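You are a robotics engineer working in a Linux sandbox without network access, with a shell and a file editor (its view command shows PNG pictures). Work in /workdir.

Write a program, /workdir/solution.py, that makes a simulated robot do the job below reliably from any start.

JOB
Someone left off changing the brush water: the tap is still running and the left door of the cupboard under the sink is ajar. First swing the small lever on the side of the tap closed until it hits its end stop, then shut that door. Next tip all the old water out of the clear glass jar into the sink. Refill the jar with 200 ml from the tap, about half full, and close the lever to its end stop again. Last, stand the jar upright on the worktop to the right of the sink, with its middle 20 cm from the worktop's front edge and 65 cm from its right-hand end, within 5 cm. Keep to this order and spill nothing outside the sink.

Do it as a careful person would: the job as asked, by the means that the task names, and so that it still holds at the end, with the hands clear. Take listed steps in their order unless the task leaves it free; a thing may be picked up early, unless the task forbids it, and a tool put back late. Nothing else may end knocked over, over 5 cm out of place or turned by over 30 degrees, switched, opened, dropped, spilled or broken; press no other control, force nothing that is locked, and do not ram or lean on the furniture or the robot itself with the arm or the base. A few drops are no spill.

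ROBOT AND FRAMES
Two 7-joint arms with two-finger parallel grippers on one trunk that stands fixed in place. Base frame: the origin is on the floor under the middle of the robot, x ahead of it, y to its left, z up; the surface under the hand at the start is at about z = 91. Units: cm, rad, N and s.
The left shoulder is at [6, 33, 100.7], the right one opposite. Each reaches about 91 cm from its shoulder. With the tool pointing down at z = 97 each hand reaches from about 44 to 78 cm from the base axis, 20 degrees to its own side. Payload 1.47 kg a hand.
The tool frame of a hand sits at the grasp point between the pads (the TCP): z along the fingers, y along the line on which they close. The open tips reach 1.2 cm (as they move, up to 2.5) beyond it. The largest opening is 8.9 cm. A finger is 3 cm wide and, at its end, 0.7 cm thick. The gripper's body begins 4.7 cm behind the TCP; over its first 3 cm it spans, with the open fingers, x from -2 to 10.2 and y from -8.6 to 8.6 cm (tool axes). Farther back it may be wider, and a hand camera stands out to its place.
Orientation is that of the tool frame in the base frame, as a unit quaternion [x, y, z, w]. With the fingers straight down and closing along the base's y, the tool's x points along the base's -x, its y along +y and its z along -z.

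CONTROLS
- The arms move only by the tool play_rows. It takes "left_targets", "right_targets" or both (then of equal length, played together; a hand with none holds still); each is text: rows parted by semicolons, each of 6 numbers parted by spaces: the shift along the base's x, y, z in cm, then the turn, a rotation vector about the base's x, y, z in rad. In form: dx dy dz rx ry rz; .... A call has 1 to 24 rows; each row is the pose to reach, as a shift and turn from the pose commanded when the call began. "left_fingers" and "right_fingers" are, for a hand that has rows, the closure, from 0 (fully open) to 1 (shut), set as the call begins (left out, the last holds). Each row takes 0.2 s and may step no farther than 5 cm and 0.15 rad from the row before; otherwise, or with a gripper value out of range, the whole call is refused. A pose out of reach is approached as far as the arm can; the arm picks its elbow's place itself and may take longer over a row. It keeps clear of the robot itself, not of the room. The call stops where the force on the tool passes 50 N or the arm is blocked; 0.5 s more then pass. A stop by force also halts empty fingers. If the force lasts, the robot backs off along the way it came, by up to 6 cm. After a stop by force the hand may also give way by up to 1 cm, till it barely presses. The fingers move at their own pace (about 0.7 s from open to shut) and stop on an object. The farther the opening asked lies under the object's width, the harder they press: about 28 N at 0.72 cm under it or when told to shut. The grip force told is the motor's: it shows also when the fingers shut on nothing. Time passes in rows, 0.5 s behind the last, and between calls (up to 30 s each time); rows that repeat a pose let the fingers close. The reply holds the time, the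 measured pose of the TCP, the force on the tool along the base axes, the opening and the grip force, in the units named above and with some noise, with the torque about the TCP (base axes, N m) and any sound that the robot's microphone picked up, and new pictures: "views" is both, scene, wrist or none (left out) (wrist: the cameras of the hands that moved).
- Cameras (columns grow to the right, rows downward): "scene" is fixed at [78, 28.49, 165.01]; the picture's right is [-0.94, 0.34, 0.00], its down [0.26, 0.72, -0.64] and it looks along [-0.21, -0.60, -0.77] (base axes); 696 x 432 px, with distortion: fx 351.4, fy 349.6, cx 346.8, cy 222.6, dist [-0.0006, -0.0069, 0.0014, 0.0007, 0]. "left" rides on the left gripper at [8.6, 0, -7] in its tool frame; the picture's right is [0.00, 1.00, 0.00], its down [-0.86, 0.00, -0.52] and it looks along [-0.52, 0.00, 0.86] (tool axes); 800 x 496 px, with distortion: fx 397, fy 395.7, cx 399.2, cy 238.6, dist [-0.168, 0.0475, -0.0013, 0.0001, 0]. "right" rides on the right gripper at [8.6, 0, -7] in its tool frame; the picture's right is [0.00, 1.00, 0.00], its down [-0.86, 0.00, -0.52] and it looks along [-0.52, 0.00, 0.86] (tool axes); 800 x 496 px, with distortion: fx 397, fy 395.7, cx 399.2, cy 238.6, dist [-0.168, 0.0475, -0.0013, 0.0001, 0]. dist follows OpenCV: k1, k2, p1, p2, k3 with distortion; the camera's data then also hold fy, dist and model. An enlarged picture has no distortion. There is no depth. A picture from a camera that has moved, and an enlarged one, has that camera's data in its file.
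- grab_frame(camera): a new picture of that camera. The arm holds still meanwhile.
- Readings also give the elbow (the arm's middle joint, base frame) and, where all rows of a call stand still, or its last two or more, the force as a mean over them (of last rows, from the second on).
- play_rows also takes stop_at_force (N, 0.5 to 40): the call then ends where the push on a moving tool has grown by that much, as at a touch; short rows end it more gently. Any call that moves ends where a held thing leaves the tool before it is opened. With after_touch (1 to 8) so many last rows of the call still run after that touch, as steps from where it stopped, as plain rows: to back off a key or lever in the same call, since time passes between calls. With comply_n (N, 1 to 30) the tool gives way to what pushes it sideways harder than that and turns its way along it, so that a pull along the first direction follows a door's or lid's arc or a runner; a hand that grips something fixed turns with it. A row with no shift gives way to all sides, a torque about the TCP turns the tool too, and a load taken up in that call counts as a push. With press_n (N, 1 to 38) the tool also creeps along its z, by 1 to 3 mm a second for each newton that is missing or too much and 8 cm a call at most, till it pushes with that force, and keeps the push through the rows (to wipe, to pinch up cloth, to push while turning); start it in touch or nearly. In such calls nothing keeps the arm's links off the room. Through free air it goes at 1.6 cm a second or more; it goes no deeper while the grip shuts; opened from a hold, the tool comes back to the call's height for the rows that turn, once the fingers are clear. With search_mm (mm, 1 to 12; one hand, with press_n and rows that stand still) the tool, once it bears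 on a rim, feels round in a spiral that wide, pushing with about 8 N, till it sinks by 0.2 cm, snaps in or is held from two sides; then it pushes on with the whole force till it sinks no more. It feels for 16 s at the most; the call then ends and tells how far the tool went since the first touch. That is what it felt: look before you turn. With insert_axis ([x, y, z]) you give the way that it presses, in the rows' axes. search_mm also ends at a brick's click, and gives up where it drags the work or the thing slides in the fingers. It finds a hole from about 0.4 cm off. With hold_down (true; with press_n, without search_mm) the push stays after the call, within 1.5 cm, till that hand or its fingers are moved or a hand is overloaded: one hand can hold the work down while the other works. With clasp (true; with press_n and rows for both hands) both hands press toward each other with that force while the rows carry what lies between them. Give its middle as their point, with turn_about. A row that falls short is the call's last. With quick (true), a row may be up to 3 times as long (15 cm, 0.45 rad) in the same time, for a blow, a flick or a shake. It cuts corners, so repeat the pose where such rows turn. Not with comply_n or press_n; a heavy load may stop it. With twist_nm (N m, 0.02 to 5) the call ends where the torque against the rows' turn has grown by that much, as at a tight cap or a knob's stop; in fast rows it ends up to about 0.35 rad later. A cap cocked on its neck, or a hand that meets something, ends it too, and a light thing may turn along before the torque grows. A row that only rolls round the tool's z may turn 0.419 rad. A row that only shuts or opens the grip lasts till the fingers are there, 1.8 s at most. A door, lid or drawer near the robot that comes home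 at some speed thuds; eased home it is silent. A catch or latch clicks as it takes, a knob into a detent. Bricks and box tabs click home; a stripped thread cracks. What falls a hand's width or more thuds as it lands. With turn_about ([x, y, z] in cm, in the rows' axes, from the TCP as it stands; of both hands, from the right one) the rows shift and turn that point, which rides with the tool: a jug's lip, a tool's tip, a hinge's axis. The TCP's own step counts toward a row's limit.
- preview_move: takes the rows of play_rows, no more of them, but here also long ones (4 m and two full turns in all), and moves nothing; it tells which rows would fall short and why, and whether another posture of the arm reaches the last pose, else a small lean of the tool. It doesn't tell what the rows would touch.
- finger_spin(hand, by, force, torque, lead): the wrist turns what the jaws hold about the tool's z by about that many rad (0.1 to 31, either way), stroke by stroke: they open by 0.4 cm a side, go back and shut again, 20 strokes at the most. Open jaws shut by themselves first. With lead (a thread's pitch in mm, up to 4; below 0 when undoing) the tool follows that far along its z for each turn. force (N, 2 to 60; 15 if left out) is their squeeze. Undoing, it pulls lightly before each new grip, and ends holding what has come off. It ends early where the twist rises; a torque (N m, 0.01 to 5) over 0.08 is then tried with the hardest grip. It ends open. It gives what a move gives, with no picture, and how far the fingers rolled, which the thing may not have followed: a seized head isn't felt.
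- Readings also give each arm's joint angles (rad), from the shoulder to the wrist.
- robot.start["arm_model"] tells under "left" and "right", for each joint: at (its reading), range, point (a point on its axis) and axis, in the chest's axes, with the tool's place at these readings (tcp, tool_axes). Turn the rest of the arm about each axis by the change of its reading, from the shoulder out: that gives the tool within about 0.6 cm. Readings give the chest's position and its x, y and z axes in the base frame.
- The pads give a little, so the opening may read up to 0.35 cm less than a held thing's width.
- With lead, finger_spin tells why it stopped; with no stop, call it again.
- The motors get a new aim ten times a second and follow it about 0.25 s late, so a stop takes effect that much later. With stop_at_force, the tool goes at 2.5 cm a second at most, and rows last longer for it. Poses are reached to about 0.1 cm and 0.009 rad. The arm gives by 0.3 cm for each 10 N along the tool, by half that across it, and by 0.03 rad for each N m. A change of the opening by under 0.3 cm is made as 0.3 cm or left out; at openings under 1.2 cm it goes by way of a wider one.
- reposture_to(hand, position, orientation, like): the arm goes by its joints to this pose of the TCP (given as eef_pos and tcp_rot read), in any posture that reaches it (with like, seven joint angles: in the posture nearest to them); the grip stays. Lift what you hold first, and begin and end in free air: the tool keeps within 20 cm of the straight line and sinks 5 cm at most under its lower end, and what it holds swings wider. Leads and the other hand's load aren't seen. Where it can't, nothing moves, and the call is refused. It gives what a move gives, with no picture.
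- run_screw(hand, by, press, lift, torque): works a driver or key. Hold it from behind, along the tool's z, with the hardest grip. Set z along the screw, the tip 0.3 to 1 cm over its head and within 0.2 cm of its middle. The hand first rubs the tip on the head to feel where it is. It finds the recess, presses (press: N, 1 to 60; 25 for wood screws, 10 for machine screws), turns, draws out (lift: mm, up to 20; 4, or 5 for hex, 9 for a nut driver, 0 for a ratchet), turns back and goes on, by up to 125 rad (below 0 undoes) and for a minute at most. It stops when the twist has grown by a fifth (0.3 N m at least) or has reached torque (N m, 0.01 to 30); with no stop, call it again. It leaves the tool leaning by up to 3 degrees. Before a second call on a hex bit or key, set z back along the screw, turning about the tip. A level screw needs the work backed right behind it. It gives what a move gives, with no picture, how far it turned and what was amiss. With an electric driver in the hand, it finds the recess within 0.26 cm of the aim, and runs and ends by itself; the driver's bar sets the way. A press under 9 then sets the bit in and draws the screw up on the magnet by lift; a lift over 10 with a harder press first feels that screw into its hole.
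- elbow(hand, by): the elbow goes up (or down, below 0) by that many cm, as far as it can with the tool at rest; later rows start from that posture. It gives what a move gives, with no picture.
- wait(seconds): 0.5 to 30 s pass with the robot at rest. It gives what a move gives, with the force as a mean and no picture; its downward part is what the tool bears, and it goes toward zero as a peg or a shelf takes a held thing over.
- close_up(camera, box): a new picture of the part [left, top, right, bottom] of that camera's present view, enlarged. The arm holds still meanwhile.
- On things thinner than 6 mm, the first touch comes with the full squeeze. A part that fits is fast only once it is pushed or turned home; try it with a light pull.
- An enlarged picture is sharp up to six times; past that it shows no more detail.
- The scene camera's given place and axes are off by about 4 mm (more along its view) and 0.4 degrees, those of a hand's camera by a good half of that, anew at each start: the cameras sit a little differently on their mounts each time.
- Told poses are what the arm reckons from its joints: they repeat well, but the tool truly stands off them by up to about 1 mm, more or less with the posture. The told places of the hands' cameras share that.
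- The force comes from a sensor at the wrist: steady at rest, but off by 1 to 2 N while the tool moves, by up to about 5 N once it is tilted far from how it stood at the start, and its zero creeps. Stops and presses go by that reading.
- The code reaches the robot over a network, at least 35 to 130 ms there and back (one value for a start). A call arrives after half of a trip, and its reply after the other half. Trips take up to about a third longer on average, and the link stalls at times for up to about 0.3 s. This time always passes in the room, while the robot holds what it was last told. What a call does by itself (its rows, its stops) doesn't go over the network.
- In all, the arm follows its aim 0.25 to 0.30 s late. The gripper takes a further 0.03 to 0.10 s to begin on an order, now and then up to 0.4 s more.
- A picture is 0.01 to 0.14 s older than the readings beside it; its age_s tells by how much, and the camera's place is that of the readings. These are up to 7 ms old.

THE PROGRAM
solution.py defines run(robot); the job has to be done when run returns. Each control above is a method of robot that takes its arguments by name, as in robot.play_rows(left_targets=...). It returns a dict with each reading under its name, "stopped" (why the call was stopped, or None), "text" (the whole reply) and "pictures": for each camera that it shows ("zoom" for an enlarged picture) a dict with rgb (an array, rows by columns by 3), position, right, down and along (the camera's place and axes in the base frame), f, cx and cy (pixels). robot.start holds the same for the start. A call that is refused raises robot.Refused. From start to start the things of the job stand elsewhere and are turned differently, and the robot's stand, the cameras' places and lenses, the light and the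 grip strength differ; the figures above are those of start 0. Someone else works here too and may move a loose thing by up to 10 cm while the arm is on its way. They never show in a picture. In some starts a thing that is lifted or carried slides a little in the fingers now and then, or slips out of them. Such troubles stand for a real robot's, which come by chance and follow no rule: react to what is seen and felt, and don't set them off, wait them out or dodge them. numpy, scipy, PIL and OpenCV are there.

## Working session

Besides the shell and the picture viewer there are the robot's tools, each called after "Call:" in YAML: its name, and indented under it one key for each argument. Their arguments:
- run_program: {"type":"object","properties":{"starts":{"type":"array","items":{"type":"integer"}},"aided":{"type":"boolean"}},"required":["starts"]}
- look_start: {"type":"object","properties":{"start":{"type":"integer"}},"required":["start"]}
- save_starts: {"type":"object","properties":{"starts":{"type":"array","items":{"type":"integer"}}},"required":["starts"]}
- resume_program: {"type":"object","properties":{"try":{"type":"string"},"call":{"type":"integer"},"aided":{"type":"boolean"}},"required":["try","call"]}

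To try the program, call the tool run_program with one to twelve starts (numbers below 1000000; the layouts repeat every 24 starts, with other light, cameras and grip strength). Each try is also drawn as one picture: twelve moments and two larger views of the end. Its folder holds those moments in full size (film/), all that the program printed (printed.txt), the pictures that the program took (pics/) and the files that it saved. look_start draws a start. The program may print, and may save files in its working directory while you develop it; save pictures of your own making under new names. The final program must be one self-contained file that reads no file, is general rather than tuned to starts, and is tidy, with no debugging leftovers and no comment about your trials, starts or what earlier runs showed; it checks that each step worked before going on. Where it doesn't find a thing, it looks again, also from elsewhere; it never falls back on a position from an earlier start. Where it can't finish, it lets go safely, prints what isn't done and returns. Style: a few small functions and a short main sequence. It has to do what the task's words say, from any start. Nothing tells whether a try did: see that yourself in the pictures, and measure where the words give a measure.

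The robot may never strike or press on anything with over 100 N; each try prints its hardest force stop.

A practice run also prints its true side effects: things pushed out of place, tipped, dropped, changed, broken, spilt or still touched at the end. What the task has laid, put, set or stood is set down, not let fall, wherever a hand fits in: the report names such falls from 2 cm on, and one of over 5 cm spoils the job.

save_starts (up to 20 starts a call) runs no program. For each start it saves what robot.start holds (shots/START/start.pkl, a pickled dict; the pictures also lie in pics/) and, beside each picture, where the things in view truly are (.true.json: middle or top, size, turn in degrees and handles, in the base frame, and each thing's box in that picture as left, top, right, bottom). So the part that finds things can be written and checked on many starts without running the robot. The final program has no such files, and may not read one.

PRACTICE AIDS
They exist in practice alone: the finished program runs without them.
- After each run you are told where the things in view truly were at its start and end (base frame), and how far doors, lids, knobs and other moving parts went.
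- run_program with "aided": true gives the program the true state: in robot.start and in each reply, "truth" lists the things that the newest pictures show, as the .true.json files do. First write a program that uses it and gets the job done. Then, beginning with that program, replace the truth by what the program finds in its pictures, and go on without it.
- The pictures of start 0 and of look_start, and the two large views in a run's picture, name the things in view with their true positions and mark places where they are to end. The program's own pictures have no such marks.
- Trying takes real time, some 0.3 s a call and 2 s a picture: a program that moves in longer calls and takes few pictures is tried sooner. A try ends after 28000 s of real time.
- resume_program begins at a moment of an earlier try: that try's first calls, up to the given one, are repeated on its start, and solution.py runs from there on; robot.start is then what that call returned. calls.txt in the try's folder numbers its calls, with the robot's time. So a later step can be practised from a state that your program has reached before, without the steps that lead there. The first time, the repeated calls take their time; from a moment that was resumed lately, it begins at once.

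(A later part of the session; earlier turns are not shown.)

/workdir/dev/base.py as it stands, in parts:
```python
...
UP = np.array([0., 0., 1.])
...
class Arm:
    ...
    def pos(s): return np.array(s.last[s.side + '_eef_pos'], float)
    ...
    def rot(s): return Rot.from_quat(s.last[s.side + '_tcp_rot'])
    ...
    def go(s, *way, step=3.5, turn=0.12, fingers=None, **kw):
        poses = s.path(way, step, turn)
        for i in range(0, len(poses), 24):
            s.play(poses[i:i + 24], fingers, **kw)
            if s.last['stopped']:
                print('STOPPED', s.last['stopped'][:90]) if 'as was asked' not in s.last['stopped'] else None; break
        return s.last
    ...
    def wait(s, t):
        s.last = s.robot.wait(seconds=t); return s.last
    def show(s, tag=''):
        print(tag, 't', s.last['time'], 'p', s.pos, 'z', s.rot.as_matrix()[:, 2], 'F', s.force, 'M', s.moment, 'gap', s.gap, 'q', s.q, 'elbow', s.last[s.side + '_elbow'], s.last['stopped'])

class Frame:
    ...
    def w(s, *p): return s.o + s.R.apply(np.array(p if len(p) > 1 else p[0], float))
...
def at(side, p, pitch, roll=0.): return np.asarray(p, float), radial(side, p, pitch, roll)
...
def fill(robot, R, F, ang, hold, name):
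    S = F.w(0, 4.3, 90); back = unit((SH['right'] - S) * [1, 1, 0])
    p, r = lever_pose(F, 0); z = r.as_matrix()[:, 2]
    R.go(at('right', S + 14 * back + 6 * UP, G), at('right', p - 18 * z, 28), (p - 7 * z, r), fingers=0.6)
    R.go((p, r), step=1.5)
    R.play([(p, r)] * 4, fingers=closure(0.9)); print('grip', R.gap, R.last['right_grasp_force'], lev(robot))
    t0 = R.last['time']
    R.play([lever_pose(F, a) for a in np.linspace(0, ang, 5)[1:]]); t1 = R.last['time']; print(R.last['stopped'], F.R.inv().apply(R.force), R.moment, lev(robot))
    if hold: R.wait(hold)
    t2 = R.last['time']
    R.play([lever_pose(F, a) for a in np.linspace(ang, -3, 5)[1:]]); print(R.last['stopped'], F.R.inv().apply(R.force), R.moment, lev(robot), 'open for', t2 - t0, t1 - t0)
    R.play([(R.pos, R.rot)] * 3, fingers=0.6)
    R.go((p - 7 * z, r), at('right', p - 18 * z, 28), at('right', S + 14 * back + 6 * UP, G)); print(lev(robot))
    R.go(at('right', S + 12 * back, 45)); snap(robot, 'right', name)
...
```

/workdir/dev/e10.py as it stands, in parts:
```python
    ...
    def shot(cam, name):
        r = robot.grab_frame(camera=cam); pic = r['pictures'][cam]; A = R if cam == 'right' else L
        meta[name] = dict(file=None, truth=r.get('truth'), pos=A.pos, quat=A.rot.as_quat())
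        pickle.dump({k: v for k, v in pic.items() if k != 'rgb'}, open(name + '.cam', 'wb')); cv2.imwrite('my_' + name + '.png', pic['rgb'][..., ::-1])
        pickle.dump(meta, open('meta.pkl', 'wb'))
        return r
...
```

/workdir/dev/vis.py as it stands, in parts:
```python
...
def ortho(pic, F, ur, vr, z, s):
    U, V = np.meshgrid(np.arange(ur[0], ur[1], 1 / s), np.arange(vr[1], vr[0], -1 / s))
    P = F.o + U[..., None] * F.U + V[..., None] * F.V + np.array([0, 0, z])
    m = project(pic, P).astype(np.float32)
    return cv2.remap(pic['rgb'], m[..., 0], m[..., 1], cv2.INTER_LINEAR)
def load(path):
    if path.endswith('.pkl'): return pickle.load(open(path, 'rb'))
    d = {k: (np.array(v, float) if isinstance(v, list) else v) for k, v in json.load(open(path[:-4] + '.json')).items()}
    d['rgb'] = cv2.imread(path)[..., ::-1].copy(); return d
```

```bash
cd /workdir && cat dev/e10.py && cat dev/vis.py && cat mont.py && ls runs && ls runs/013_start16
```

```text
def run(robot):
    F = true_frame(robot)
    R, L = Arm(robot, 'right'), Arm(robot, 'left')
    meta = {'frame': (*F.o[:2], F.yaw)}
    def shot(cam, name):
        r = robot.grab_frame(camera=cam); pic = r['pictures'][cam]; A = R if cam == 'right' else L
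        meta[name] = dict(file=None, truth=r.get('truth'), pos=A.pos, quat=A.rot.as_quat())
        pickle.dump({k: v for k, v in pic.items() if k != 'rgb'}, open(name + '.cam', 'wb')); cv2.imwrite('my_' + name + '.png', pic['rgb'][..., ::-1])
        pickle.dump(meta, open('meta.pkl', 'wb'))
        return r
    def jar(r):
        t = truth(r, 'rinse jar')
        return t and (F.l(t['centre']), t['tilt'])
    az = lambda r: np.radians(r.as_euler('ZYZ', degrees=True)[0])
    p, r = at('right', F.w(35, -22, 122), 55)
    R.repost(p, r, like=[az(r), -1., 0, 2.4, 0, 1., 0]); print('jar0', jar(shot('right', 'survey')))
    R.go(at('right', F.w(15, -15, 122), 50)); shot('right', 'sink')
    p0, r0 = lever_pose(F, 0); fwd = unit((p0 - SH['right']) * [1, 1, 0])
    view = at('right', p0 - 15 * fwd + 0.5 * UP, 18)
    R.go(at('right', p0 - 22 * fwd + 6 * UP, 30), view, fingers=0.6); shot('right', 'lever40')
    p, r = lever_pose(F, 40); z = r.as_matrix()[:, 2]
    R.go((p - 5 * z, r)); R.go((p, r), step=1.5, stop_at_force=6)
    R.play([(p, r)] * 5, fingers=1); R.show('grip')
    R.go(*[lever_pose(F, a) for a in range(36, 3, -4)])
    R.play([lever_pose(F, a) for a in np.arange(3, -8, -0.7)], stop_at_force=10); R.show('shut'); print(F.l(R.pos) - F.l(p0), lev(robot))
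    R.play([(R.pos, R.rot)] * 3, fingers=0.6)
    R.go((p0 - 5 * z, r0), view); shot('right', 'lever0'); print(lev(robot))
    R.go(at('right', p0 - 22 * fwd + 6 * UP, 30), at('right', F.w(35, -22, 122), 55), fingers=0.6)
    # door
    dv = at('left', F.w(-22, -55, 100), 50)
    L.repost(*dv, like=[-az(dv[1]), -.2, 0, 2.3, 0, .5, 0]); shot('left', 'door20')
    def door(a):
        a = np.radians(a); d, n = np.array([np.cos(a), -np.sin(a), 0]), np.array([np.sin(a), np.cos(a), 0])
        tip = F.w(np.array([-42.5, -27.6, 68]) + 28 * d - 1.0 * n)
        r = radial('left', tip, 25)
        return tip - 2.5 * r.as_matrix()[:, 2], r
    L.go(door(35), door(25), fingers=1.0)
    L.go(*[door(a) for a in (20, 15, 10, 5, 0, -4)], step=1, stop_at_force=6); print('door', F.l(L.pos), L.last['stopped'], lev(robot))
    L.go(door(30), dv); shot('left', 'door0')
    R.go(at('right', F.w(70, -26, 124), 30), fingers=0); shot('right', 'end')
    R.go(at('right', F.w(38, -18, 122), 55)); rr = shot('right', 'survey2'); print('jar1', jar(rr))
    for k in range(3):
        J = np.array(truth(rr, 'rinse jar')['centre']); J[2] = 101.5 - H
        R.go(at('right', J + 7 * UP, G)); rr = shot('right', 'hover%d' % k); print('jar2', jar(rr))
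        if np.linalg.norm(J[:2] - truth(rr, 'rinse jar')['centre'][:2]) < 0.2: break
    R.go(at('right', J, G), step=1, stop_at_force=5); print('jar3', jar(shot('right', 'around')), R.last['stopped']); w0 = weigh(R, 1)
    R.play([at('right', J, G)] * 4, fingers=1)
    R.go(at('right', J + 2 * UP, G), step=1); meta['w_old'] = w0[2] - weigh(R, 1)[2]
    def inhand(name):
        t = truth(shot('right', name), 'rinse jar'); print(name, R.gap, R.last['right_grasp_force'], t and (R.rot.inv().apply(t['centre'] - R.pos), t['tilt']))
    inhand('held0')
    P = F.w(5, -5, 101.2)
    R.go(at('right', F.w(17, -10, 101.2), G), at('right', P, G), step=2); inhand('held1')
    r0_ = radial('right', P, G); ax = unit((P - SH['right']) * [1, 1, 0])
    pose = lambda a: (P + UP * np.interp(a, [70, 115], [0, 5]), Rot.from_rotvec(-ax * np.radians(a)) * r0_)
    R.go(pose(35)); R.go(pose(70), pose(115), turn=0.06); R.wait(3); inhand('tipped')
    R.go(pose(70), pose(0)); inhand('held2')
    S = F.w(0, 4.3, 74 + 10.5 - H); back = unit((SH['right'] - S) * [1, 1, 0])
    R.go(at('right', S + 8 * back + 4 * UP, G), at('right', S + 1.5 * UP, G), step=2.5); inhand('held3'); w1 = weigh(R, 1)
    R.go(at('right', S - 2 * UP, G), step=0.4, stop_at_force=4); print('down at', F.l(R.pos))
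    R.play([(R.pos, R.rot)] * 4, fingers=0); meta['w_empty'] = weigh(R, 1)[2] - w1[2]; shot('right', 'empty')
    R.go(at('right', R.pos + 7 * UP, G)); rr = shot('right', 'hover_empty'); print('jar4', jar(rr))
    mid = at('right', S + 14 * back + 14 * UP, G)
    R.go(mid, at('right', p0 - 20 * fwd + 2 * UP, 30), view, (p0 - 5 * r0.as_matrix()[:, 2], r0), (p0, r0), fingers=0.6)
    R.play([(p0, r0)] * 5, fingers=1)
    R.play([rigid(F, p0, r0, a) for a in (5.5, 11, 16.5, 22)]); t0 = R.last['time']; a1 = lev(robot)[0]
    R.wait(3.6); t1 = R.last['time']
    R.play([rigid(F, p0, r0, a) for a in (16.5, 11, 5.5, 1.5)]); t2 = R.last['time']
    R.play([rigid(F, p0, r0, a) for a in np.arange(1, -6, -0.7)], stop_at_force=10); meta['fill'] = (a1, t1 - t0, t2 - t1); print('fill', meta['fill'], R.last['stopped'] is not None)
    R.play([(R.pos, R.rot)] * 3, fingers=0.6)
    R.go((p0 - 5 * z, r0), view); shot('right', 'lever0b'); print(lev(robot))
    R.go(at('right', p0 - 20 * fwd + 2 * UP, 30), mid, fingers=0); R.go(at('right', S + 7 * UP, G)); rr = shot('right', 'hover_full'); print('jar5', jar(rr))
    S = np.array(truth(rr, 'rinse jar')['centre']); S[2] = 84.5 - H
    R.go(at('right', S + 7 * UP, G)); R.go(at('right', S, G), step=1, stop_at_force=5); w0 = weigh(R, 1); shot('right', 'full')
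    R.play([at('right', S, G)] * 4, fingers=1)
    R.go(at('right', S + 1.5 * UP, G), step=1); meta['w_full'] = w0[2] - weigh(R, 1)[2]; inhand('held4')
    T = F.w(40, -11.4, 101.5 - H)
    R.go(at('right', S + 8 * back + 3 * UP, G), at('right', F.w(11, -6, 101.2), G), step=2); inhand('held5')
    R.go(at('right', T + 1.5 * UP, G), step=2); inhand('held6'); w1 = weigh(R, 1)
    R.go(at('right', T - 2 * UP, G), step=0.4, stop_at_force=4)
    R.play([(R.pos, R.rot)] * 4, fingers=0); meta['w_end'] = weigh(R, 1)[2] - w1[2]; shot('right', 'placed')
    R.go(at('right', T + 7 * UP, G)); print('jar6', jar(shot('right', 'hover_end')))
    print({k: np.round(v, 2) for k, v in meta.items() if k[:2] == 'w_'})
import numpy as np, cv2, json, pickle
from base import *
def project(pic, P):
    d = np.asarray(P, float) - pic['position']
    z = d @ pic['along']; zz = np.maximum(z, 1e-3)
    x, y = d @ pic['right'] / zz, d @ pic['down'] / zz
    k1, k2, p1, p2, k3 = pic.get('dist', np.zeros(5))
    r2 = x * x + y * y; s = 1 + r2 * (k1 + r2 * (k2 + r2 * k3))
    u = pic['cx'] + pic['f'] * (x * s + 2 * p1 * x * y + p2 * (r2 + 2 * x * x))
    v = pic['cy'] + pic.get('fy', pic['f']) * (y * s + p1 * (r2 + 2 * y * y) + 2 * p2 * x * y)
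    return np.where(((z > 1) & (r2 < 3))[..., None], np.stack([u, v], -1), -1e3)
def ray(pic, u, v):
    K = np.array([[pic['f'], 0, pic['cx']], [0, pic.get('fy', pic['f']), pic['cy']], [0, 0, 1.]])
    x, y = cv2.undistortPointsIter(np.array([[[u, v]]], float), K, np.array(pic.get('dist', np.zeros(5)), float), None, None, (3, 50, 1e-9))[0, 0]
    return unit(pic['along'] + x * pic['right'] + y * pic['down'])
def tri(obs):
    A = np.zeros((3, 3)); b = np.zeros(3)
    for pic, u, v in obs:
        d = ray(pic, u, v); M = np.eye(3) - np.outer(d, d); A += M; b += M @ pic['position']
    P = np.linalg.solve(A, b)
    return P, [np.round(project(p, P) - (u, v), 1) for p, u, v in obs]
def onz(pic, u, v, z):
    d = ray(pic, u, v); return pic['position'] + d * (z - pic['position'][2]) / d[2]
def ortho(pic, F, ur, vr, z, s):
    U, V = np.meshgrid(np.arange(ur[0], ur[1], 1 / s), np.arange(vr[1], vr[0], -1 / s))
    P = F.o + U[..., None] * F.U + V[..., None] * F.V + np.array([0, 0, z])
    m = project(pic, P).astype(np.float32)
    return cv2.remap(pic['rgb'], m[..., 0], m[..., 1], cv2.INTER_LINEAR)
def load(path):
    if path.endswith('.pkl'): return pickle.load(open(path, 'rb'))
    d = {k: (np.array(v, float) if isinstance(v, list) else v) for k, v in json.load(open(path[:-4] + '.json')).items()}
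    d['rgb'] = cv2.imread(path)[..., ::-1].copy(); return d
import sys,cv2,numpy as np
out,cols,w=sys.argv[1],int(sys.argv[2]),int(sys.argv[3])
ims=[cv2.imread(f) for f in sys.argv[4:]]
h=int(w*0.62)
def fit(i,f):
    s=min(w/i.shape[1],h/i.shape[0]); j=cv2.resize(i,None,fx=s,fy=s,interpolation=cv2.INTER_AREA if s<1 else cv2.INTER_CUBIC)[:h,:w]
    o=np.zeros((h,w,3),np.uint8); o[:j.shape[0],:j.shape[1]]=j
    cv2.putText(o,'/'.join(f.replace('/pics','').split('/')[-2:])[:40],(3,12),0,0.4,(0,255,255),1); return o
ims=[fit(i,f) for i,f in zip(ims,sys.argv[4:])]
while len(ims)%cols: ims.append(np.zeros_like(ims[0]))
cv2.imwrite(out,np.vstack([np.hstack(ims[i:i+cols]) for i in range(0,len(ims),cols)]))
003_start0
004_start1
005_start1
006_start1
007_start1
008_start1
009_start1
010_start1
011_start1
012_start1
013_start16
013_start2
around.cam
calls.txt
door0.cam
door20.cam
empty.cam
end.cam
film
film.png
full.cam
held0.cam
held1.cam
held2.cam
held3.cam
held4.cam
held5.cam
held6.cam
hover0.cam
hover_empty.cam
hover_end.cam
hover_full.cam
lever0.cam
lever0b.cam
lever40.cam
meta.pkl
my_around.png
my_door0.png
my_door20.png
my_empty.png
my_end.png
my_full.png
my_held0.png
my_held1.png
my_held2.png
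my_held3.png
my_held4.png
my_held5.png
my_held6.png
my_hover0.png
my_hover_empty.png
my_hover_end.png
my_hover_full.png
my_lever0.png
my_lever0b.png
my_lever40.png
my_placed.png
my_sink.png
my_survey.png
my_survey2.png
my_tipped.png
pics
placed.cam
printed.txt
sink.cam
solution.py
survey.cam
survey2.cam
tipped.cam
```

```bash
cd /workdir && d=runs/013_start16 && python3 mont.py /tmp/m1.png 3 660 $d/my_survey.png $d/my_sink.png $d/my_lever40.png $d/my_lever0.png $d/my_door20.png $d/my_door0.png $d/my_end.png $d/my_survey2.png $d/my_hover0.png && python3 mont.py /tmp/m2.png 3 660 $d/my_around.png $d/my_held0.png $d/my_tipped.png $d/my_held3.png $d/my_empty.png $d/my_hover_empty.png $d/my_hover_full.png $d/my_full.png $d/my_placed.png
```

```text
(no output)
```

View /tmp/m1.png

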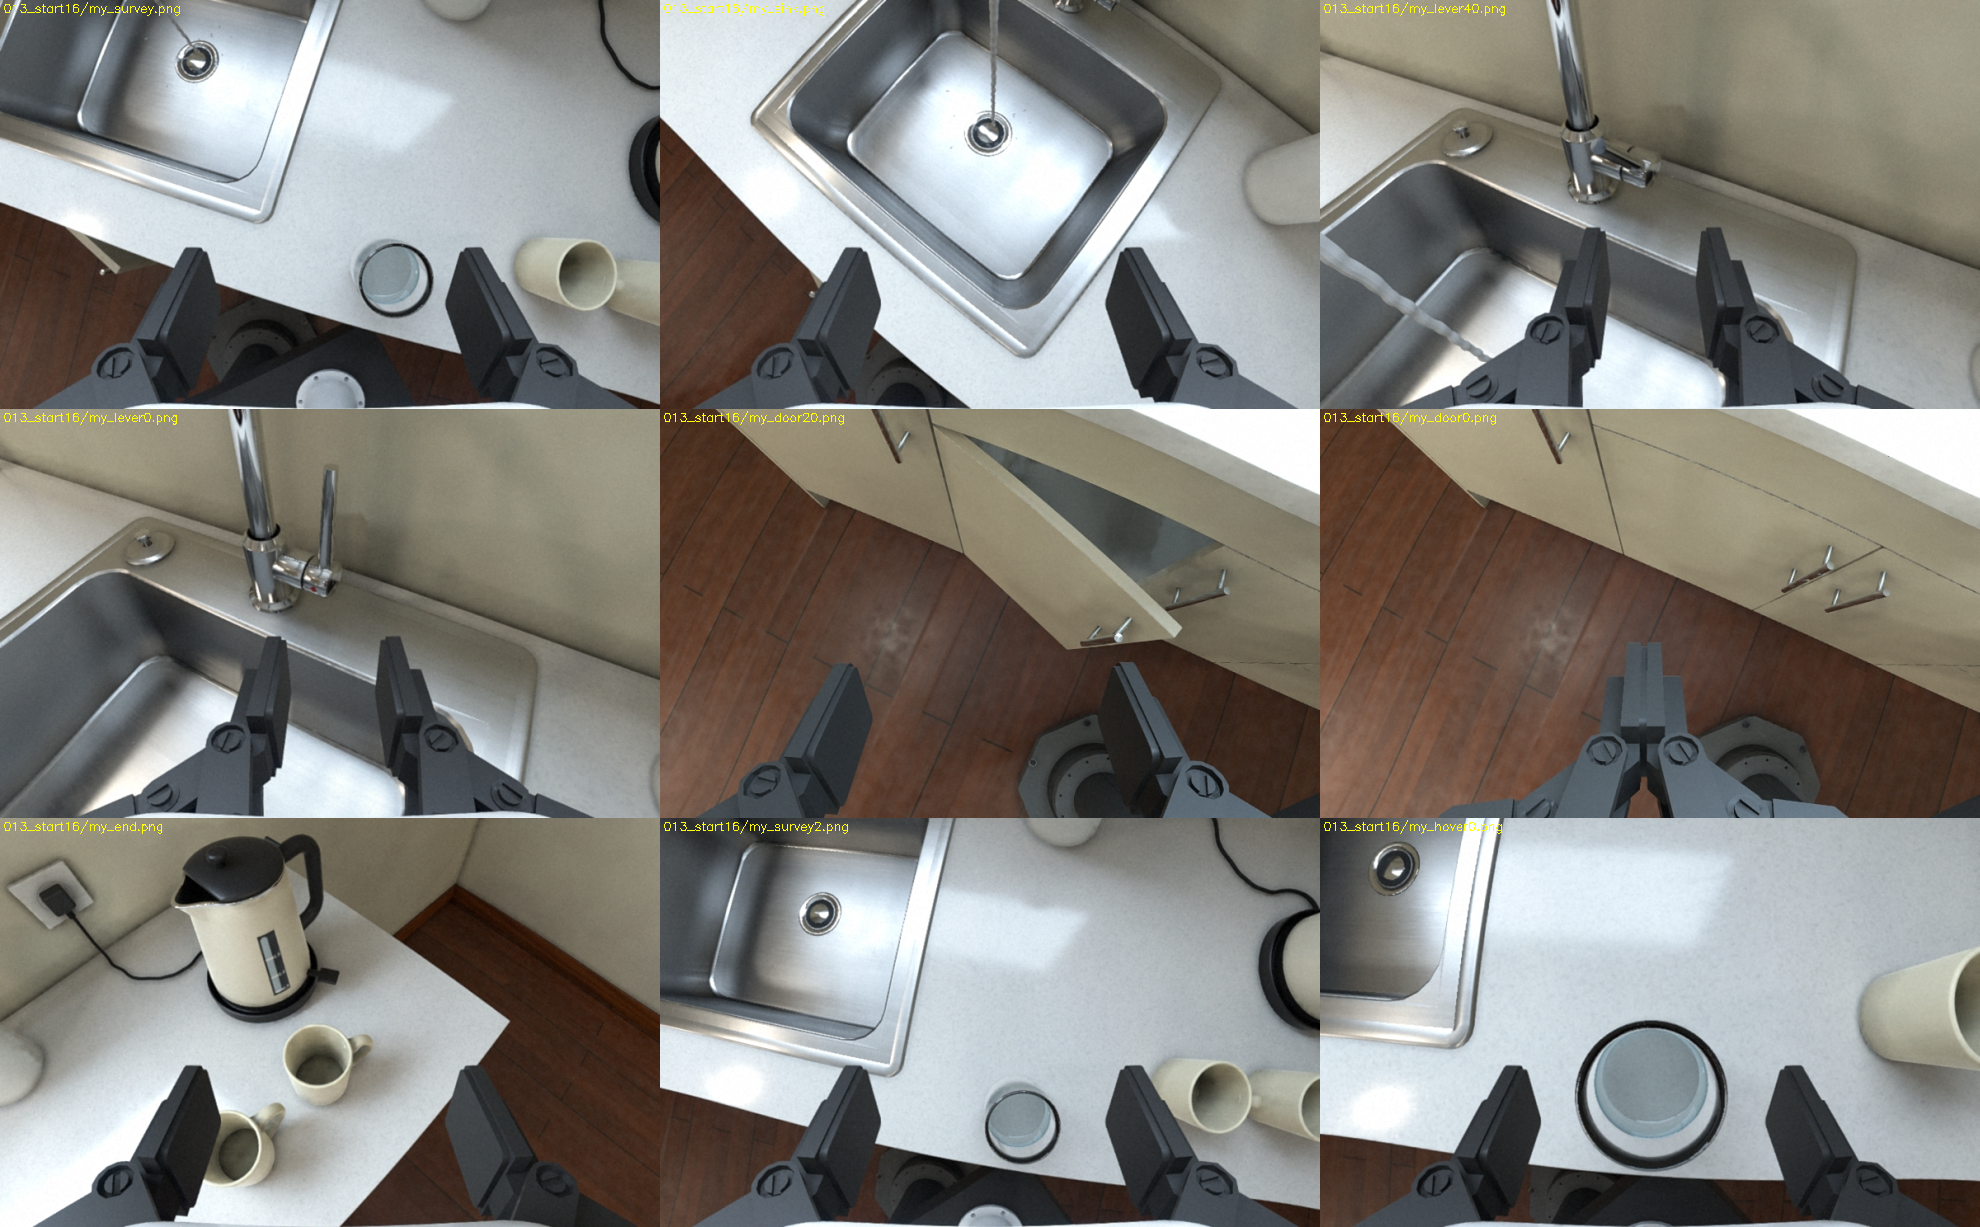

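View /tmp/m2.png

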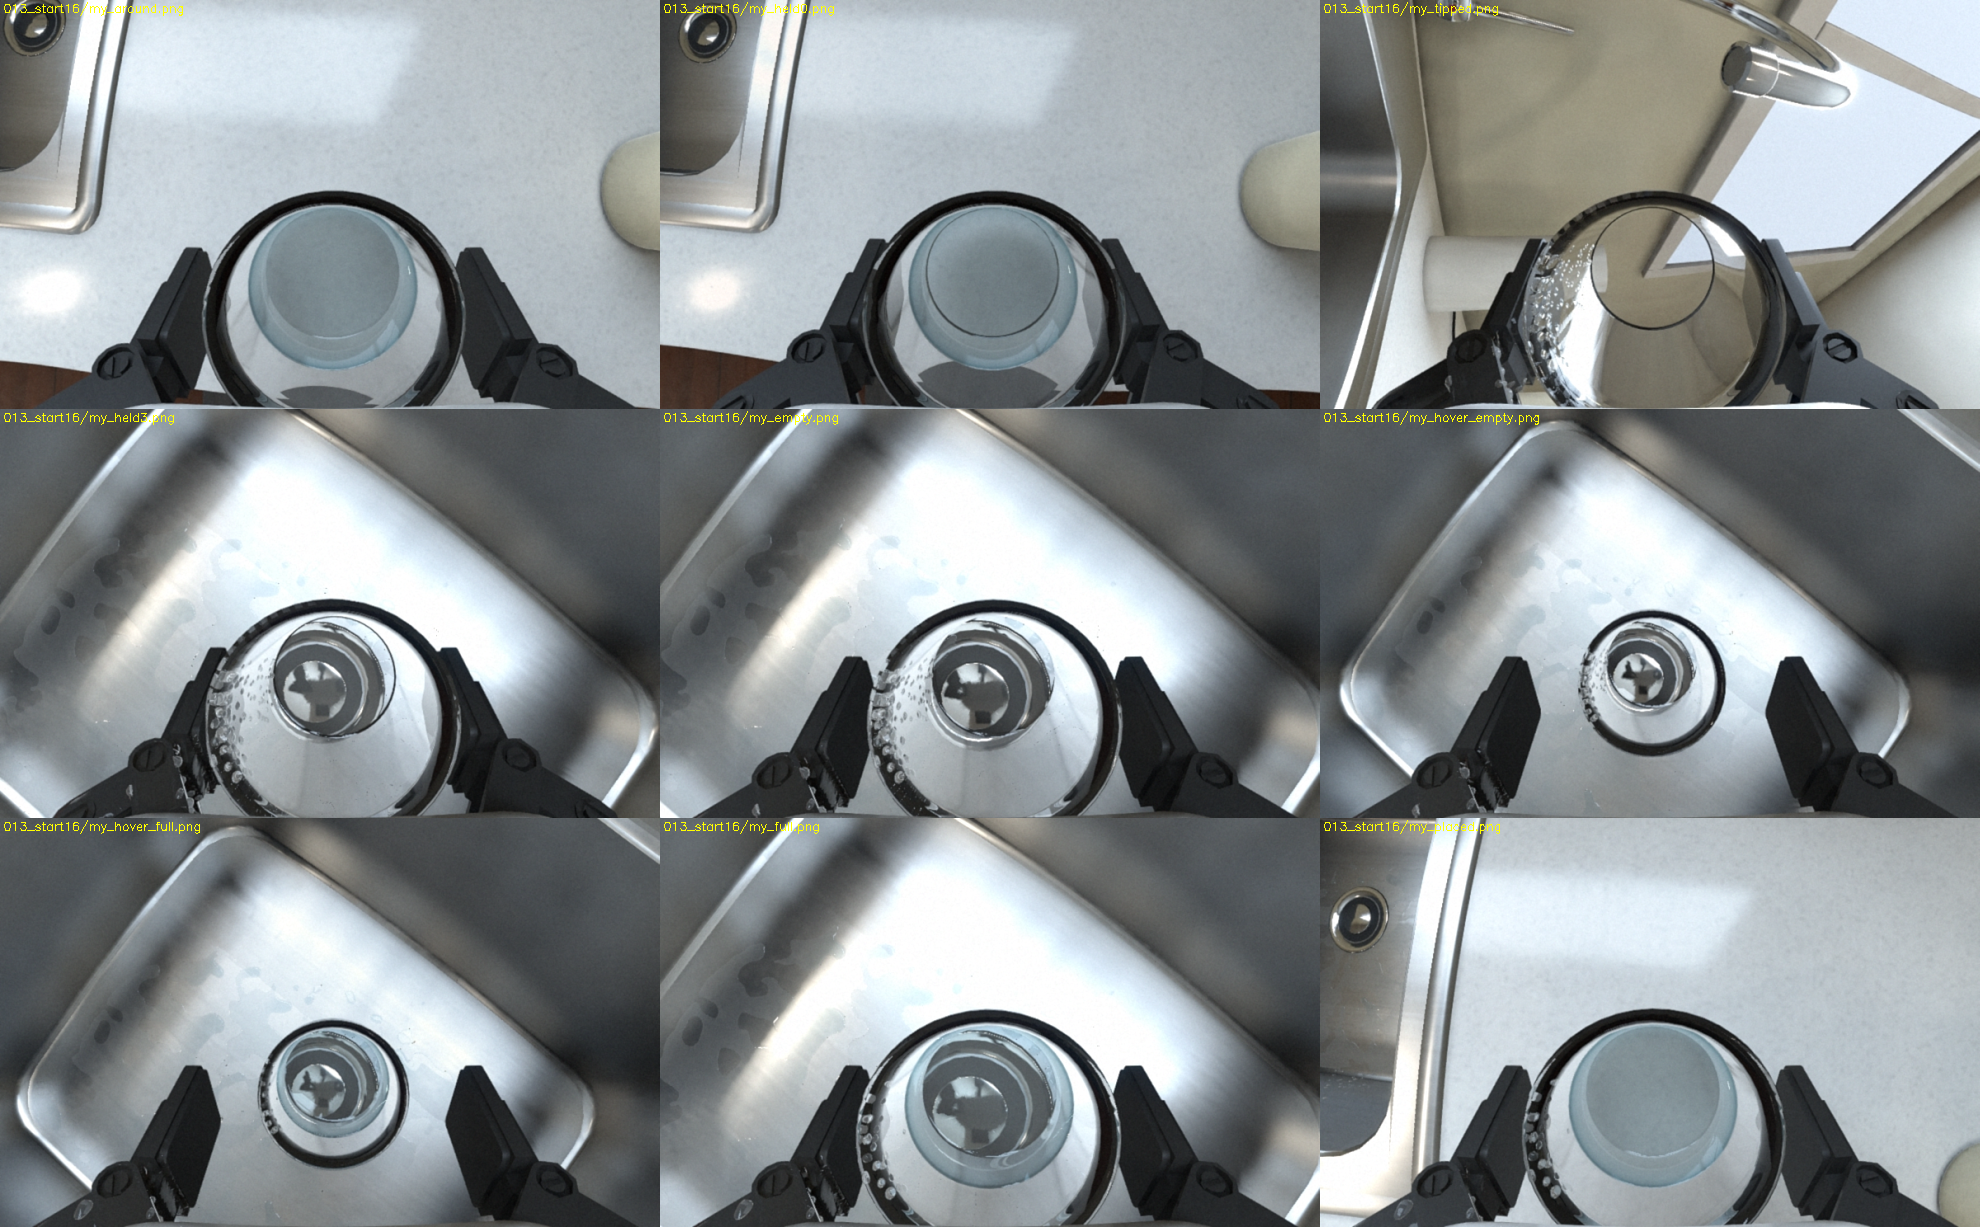

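```bash
cd /workdir/dev && cat > o1.py <<'E'
from vis import *
import sys
B=Frame(0,0,-90)
rows=[]
for s in map(int,sys.argv[1:]):
    st=pickle.load(open(f'../shots/{s}/start.pkl','rb'))
    ims=[ortho(st['pictures'][c],B,(-50,130),(-20,130),91,1.8) for c in ('scene','left','right')]
    rows.append(np.vstack(ims))
    print(s,st['left_eef_pos'],st['right_eef_pos'],np.round(st['right_tcp_rot'],2),np.round(st['left_tcp_rot'],2))
cv2.imwrite('/tmp/o.png',np.hstack(rows)[...,::-1])
E
python3 o1.py 0 1 2 5 7 9; python3 - <<'E'
import pickle,numpy as np
for s in range(24):
    st=pickle.load(open(f'/workdir/shots/{s}/start.pkl','rb'))
    print(s,st['left_eef_pos'],st['right_eef_pos'],np.round(st['pictures']['scene']['position']))
E
cat /workdir/shots/0/pics/000_scene.true.json | python3 -c "
import json,sys
d=json.load(sys.stdin); d=d['things'] if isinstance(d,dict) else d
for t in d: print(t)"
```

```text
0 [31.7, -4.66, 116.05] [42.78, -49.06, 122.61] [0. 1. 0. 0.] [0. 1. 0. 0.]
1 [39.11, -0.05, 116.05] [40.49, -47.32, 123.11] [ 0.  1.  0. -0.] [0. 1. 0. 0.]
2 [32.04, 0.43, 121.35] [38.26, -40.45, 125.62] [0. 1. 0. 0.] [0. 1. 0. 0.]
5 [32.02, -0.66, 124.58] [30.81, -43.47, 118.57] [-0.  1. -0.  0.] [0. 1. 0. 0.]
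7 [32.03, -1.67, 123.88] [26.43, -28.94, 126.19] [0. 1. 0. 0.] [0. 1. 0. 0.]
9 [39.16, -0.99, 116.01] [28.95, -36.13, 124.89] [0. 1. 0. 0.] [0. 1. 0. 0.]
0 [31.7, -4.66, 116.05] [42.78, -49.06, 122.61] [ 78.  28. 165.]
1 [39.11, -0.05, 116.05] [40.49, -47.32, 123.11] [ 35.  24. 187.]
2 [32.04, 0.43, 121.35] [38.26, -40.45, 125.62] [ 21.  27. 182.]
3 [39.11, -1.69, 116.0] [29.14, -44.77, 119.72] [ 29.  29. 176.]
4 [32.02, -1.54, 121.06] [21.56, -32.77, 128.69] [ 61.  64. 187.]
5 [32.02, -0.66, 124.58] [30.81, -43.47, 118.57] [ 70.  64. 184.]
6 [31.82, -3.64, 116.0] [35.96, -41.22, 121.29] [ 89.  48. 192.]
7 [32.03, -1.67, 123.88] [26.43, -28.94, 126.19] [ 77.  49. 146.]
8 [39.08, -2.33, 116.03] [36.18, -41.99, 121.14] [115.  55. 165.]
9 [39.16, -0.99, 116.01] [28.95, -36.13, 124.89] [-74. -87. 200.]
10 [31.8, -4.07, 116.05] [32.32, -39.44, 123.32] [ 74.  34. 167.]
11 [31.44, -6.16, 118.54] [28.59, -36.36, 128.41] [ 85.  45. 198.]
12 [31.88, -2.98, 115.97] [38.65, -45.9, 123.06] [ 67.  45. 157.]
13 [31.88, -2.82, 115.98] [31.19, -40.63, 123.29] [ -70. -120.  189.]
14 [31.98, -1.63, 121.35] [39.26, -40.69, 124.94] [ -39. -104.  175.]
15 [32.0, -1.45, 119.38] [27.81, -40.93, 121.67] [111.  58. 165.]
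16 [31.45, -6.02, 115.97] [26.43, -28.86, 128.32] [ 83.  73. 230.]
17 [32.02, -1.12, 118.56] [43.18, -48.08, 119.17] [ 97.  53. 182.]
18 [31.48, -6.05, 121.86] [25.29, -29.88, 127.85] [ 19.  45. 208.]
19 [31.9, -3.16, 116.05] [27.05, -28.3, 125.78] [ 32.  27. 179.]
20 [46.26, -0.45, 122.99] [29.86, -45.03, 119.66] [ 81.  78. 225.]
21 [31.94, -3.16, 116.01] [31.77, -38.7, 118.61] [ 75.  42. 150.]
22 [31.94, -2.34, 115.98] [28.1, -36.69, 128.08] [100.  91. 202.]
23 [31.75, -4.22, 116.0] [29.23, -44.72, 119.66] [-37. -95. 181.]
{'name': 'tap lever', 'centre': [85.1, -58.2, 97.7], 'handles': [[81.8, -55.6, 102.8]], 'moves': 'turns', 'axis': [-0.71, -0.71, 0.0], 'pivot': [87.0, -58.1, 96.2], 'now': 40.0, 'shut_open': [0.0, 40.0], 'box': [217, 143, 239, 168]}
{'name': 'left sink cupboard door', 'centre': [65.3, 1.5, 44.3], 'handles': [[48.3, -1.3, 61.2]], 'moves': 'turns', 'axis': [0.0, 0.0, -1.0], 'pivot': [84.2, 11.2, 44.2], 'now': 20.0, 'shut_open': [0.0, 94.0], 'box': [301, 305, 415, 450]}
{'name': 'rinse jar', 'centre': [47.5, -57.4, 96.2], 'size': [7.7, 7.7, 10.5], 'yaw': -68.0, 'tilt': 0, 'foot_top_z': [91.0, 101.5], 'box': [336, 117, 361, 158]}
{'name': 'sink bowl', 'centre': [73.7, -38.4, 75.2], 'size': [46.8, 38.1, 31.6], 'yaw': -135.0, 'tilt': 0, 'foot_top_z': [59.4, 91.0], 'box': [181, 151, 371, 302]}
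{'name': 'right worktop', 'top': [25.7, -85.5, 91.0], 'size': [74.7, 59.6], 'yaw': -135.0}
{'name': 'kitchen roll', 'centre': [57.3, -81.3, 102.5], 'size': [11.2, 11.2, 23.0], 'yaw': 135.0, 'tilt': 0, 'foot_top_z': [91.0, 114.0], 'box': [275, 46, 317, 126]}
{'name': 'tap spout', 'centre': [84.7, -49.4, 118.2], 'handles': [[76.8, -41.4, 114.6]], 'moves': 'turns', 'axis': [0.0, 0.0, 1.0], 'pivot': [90.2, -54.9, 100.2], 'now': 0.0, 'shut_open': [0.0, 60.0], 'box': [176, 77, 260, 168]}
{'name': 'mug', 'centre': [15.6, -72.1, 95.7], 'size': [11.6, 7.8, 9.5], 'yaw': -135.0, 'tilt': 0, 'foot_top_z': [91.0, 100.5], 'handles': [[11.8, -75.9, 96.5]], 'box': [405, 82, 431, 117]}
```

View /tmp/o.png

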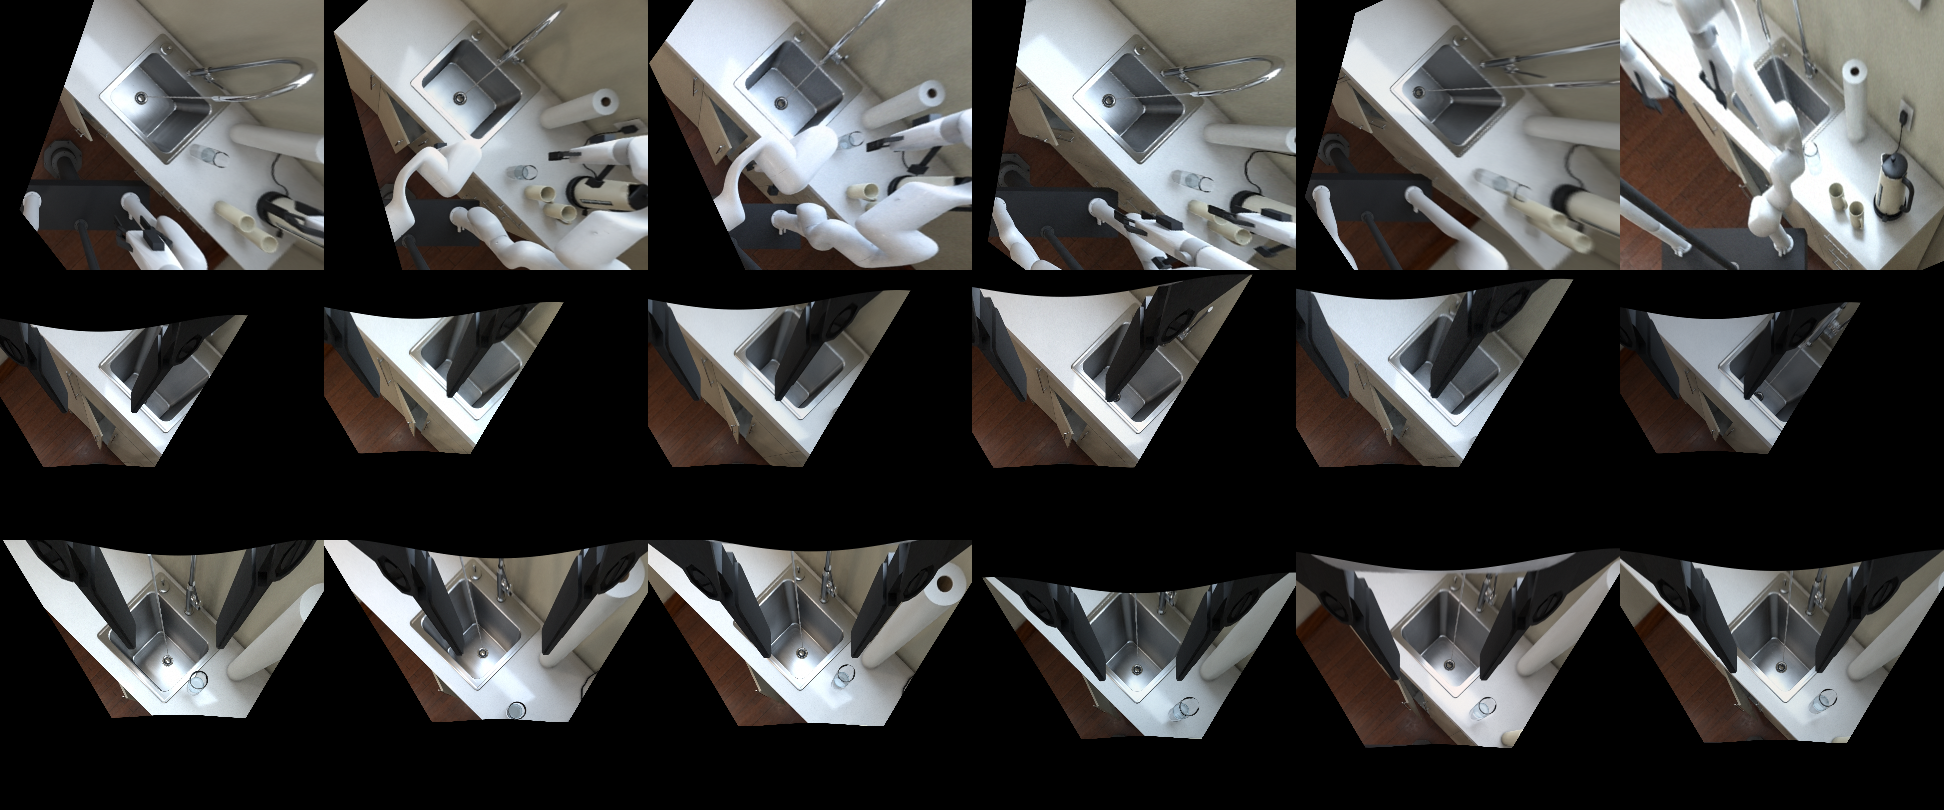

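```bash
cd /workdir && python3 - <<'E'
s=open('dev/e10.py').read()
s=s.replace("""    R.go(at('right', F.w(15, -15, 122), 50)); shot('right', 'sink')
""","""    R.go(at('right', F.w(15, -13, 124), 46)); shot('right', 'sink')
    R.go(at('right', F.w(19, 10, 120), 35)); shot('right', 'top40')
    R.go(at('right', F.w(19, 0, 112), 30))
""")
s=s.replace("""    R.go(at('right', p0 - 22 * fwd + 6 * UP, 30), at('right', F.w(35, -22, 122), 55), fingers=0.6)
""","""    R.go(at('right', p0 - 22 * fwd + 6 * UP, 30), at('right', F.w(35, -22, 122), 55), fingers=0.6)
""")
s=s.replace("R.show('grip')","print('grip', R.gap, R.force)").replace("R.show('shut'); ","")
s=s.replace("R.wait(3.6)","R.wait(hold)").replace("    meta = {","    hold = 2.6 + (int(abs(R.pos[1]) * 100) % 7) * 0.4\n    meta = {")
s=s.replace("print(name, R.gap, R.last['right_grasp_force'], t and (R.rot.inv().apply(t['centre'] - R.pos), t['tilt']))","print(name, R.gap, t and (R.rot.inv().apply(t['centre'] - R.pos).round(1), t['tilt']))")
open('dev/e11.py','w').write(s)
E
cat dev/base.py dev/e11.py > solution.py; python3 -c "import ast;ast.parse(open('/workdir/solution.py').read())"
```

```text
(no output)
```

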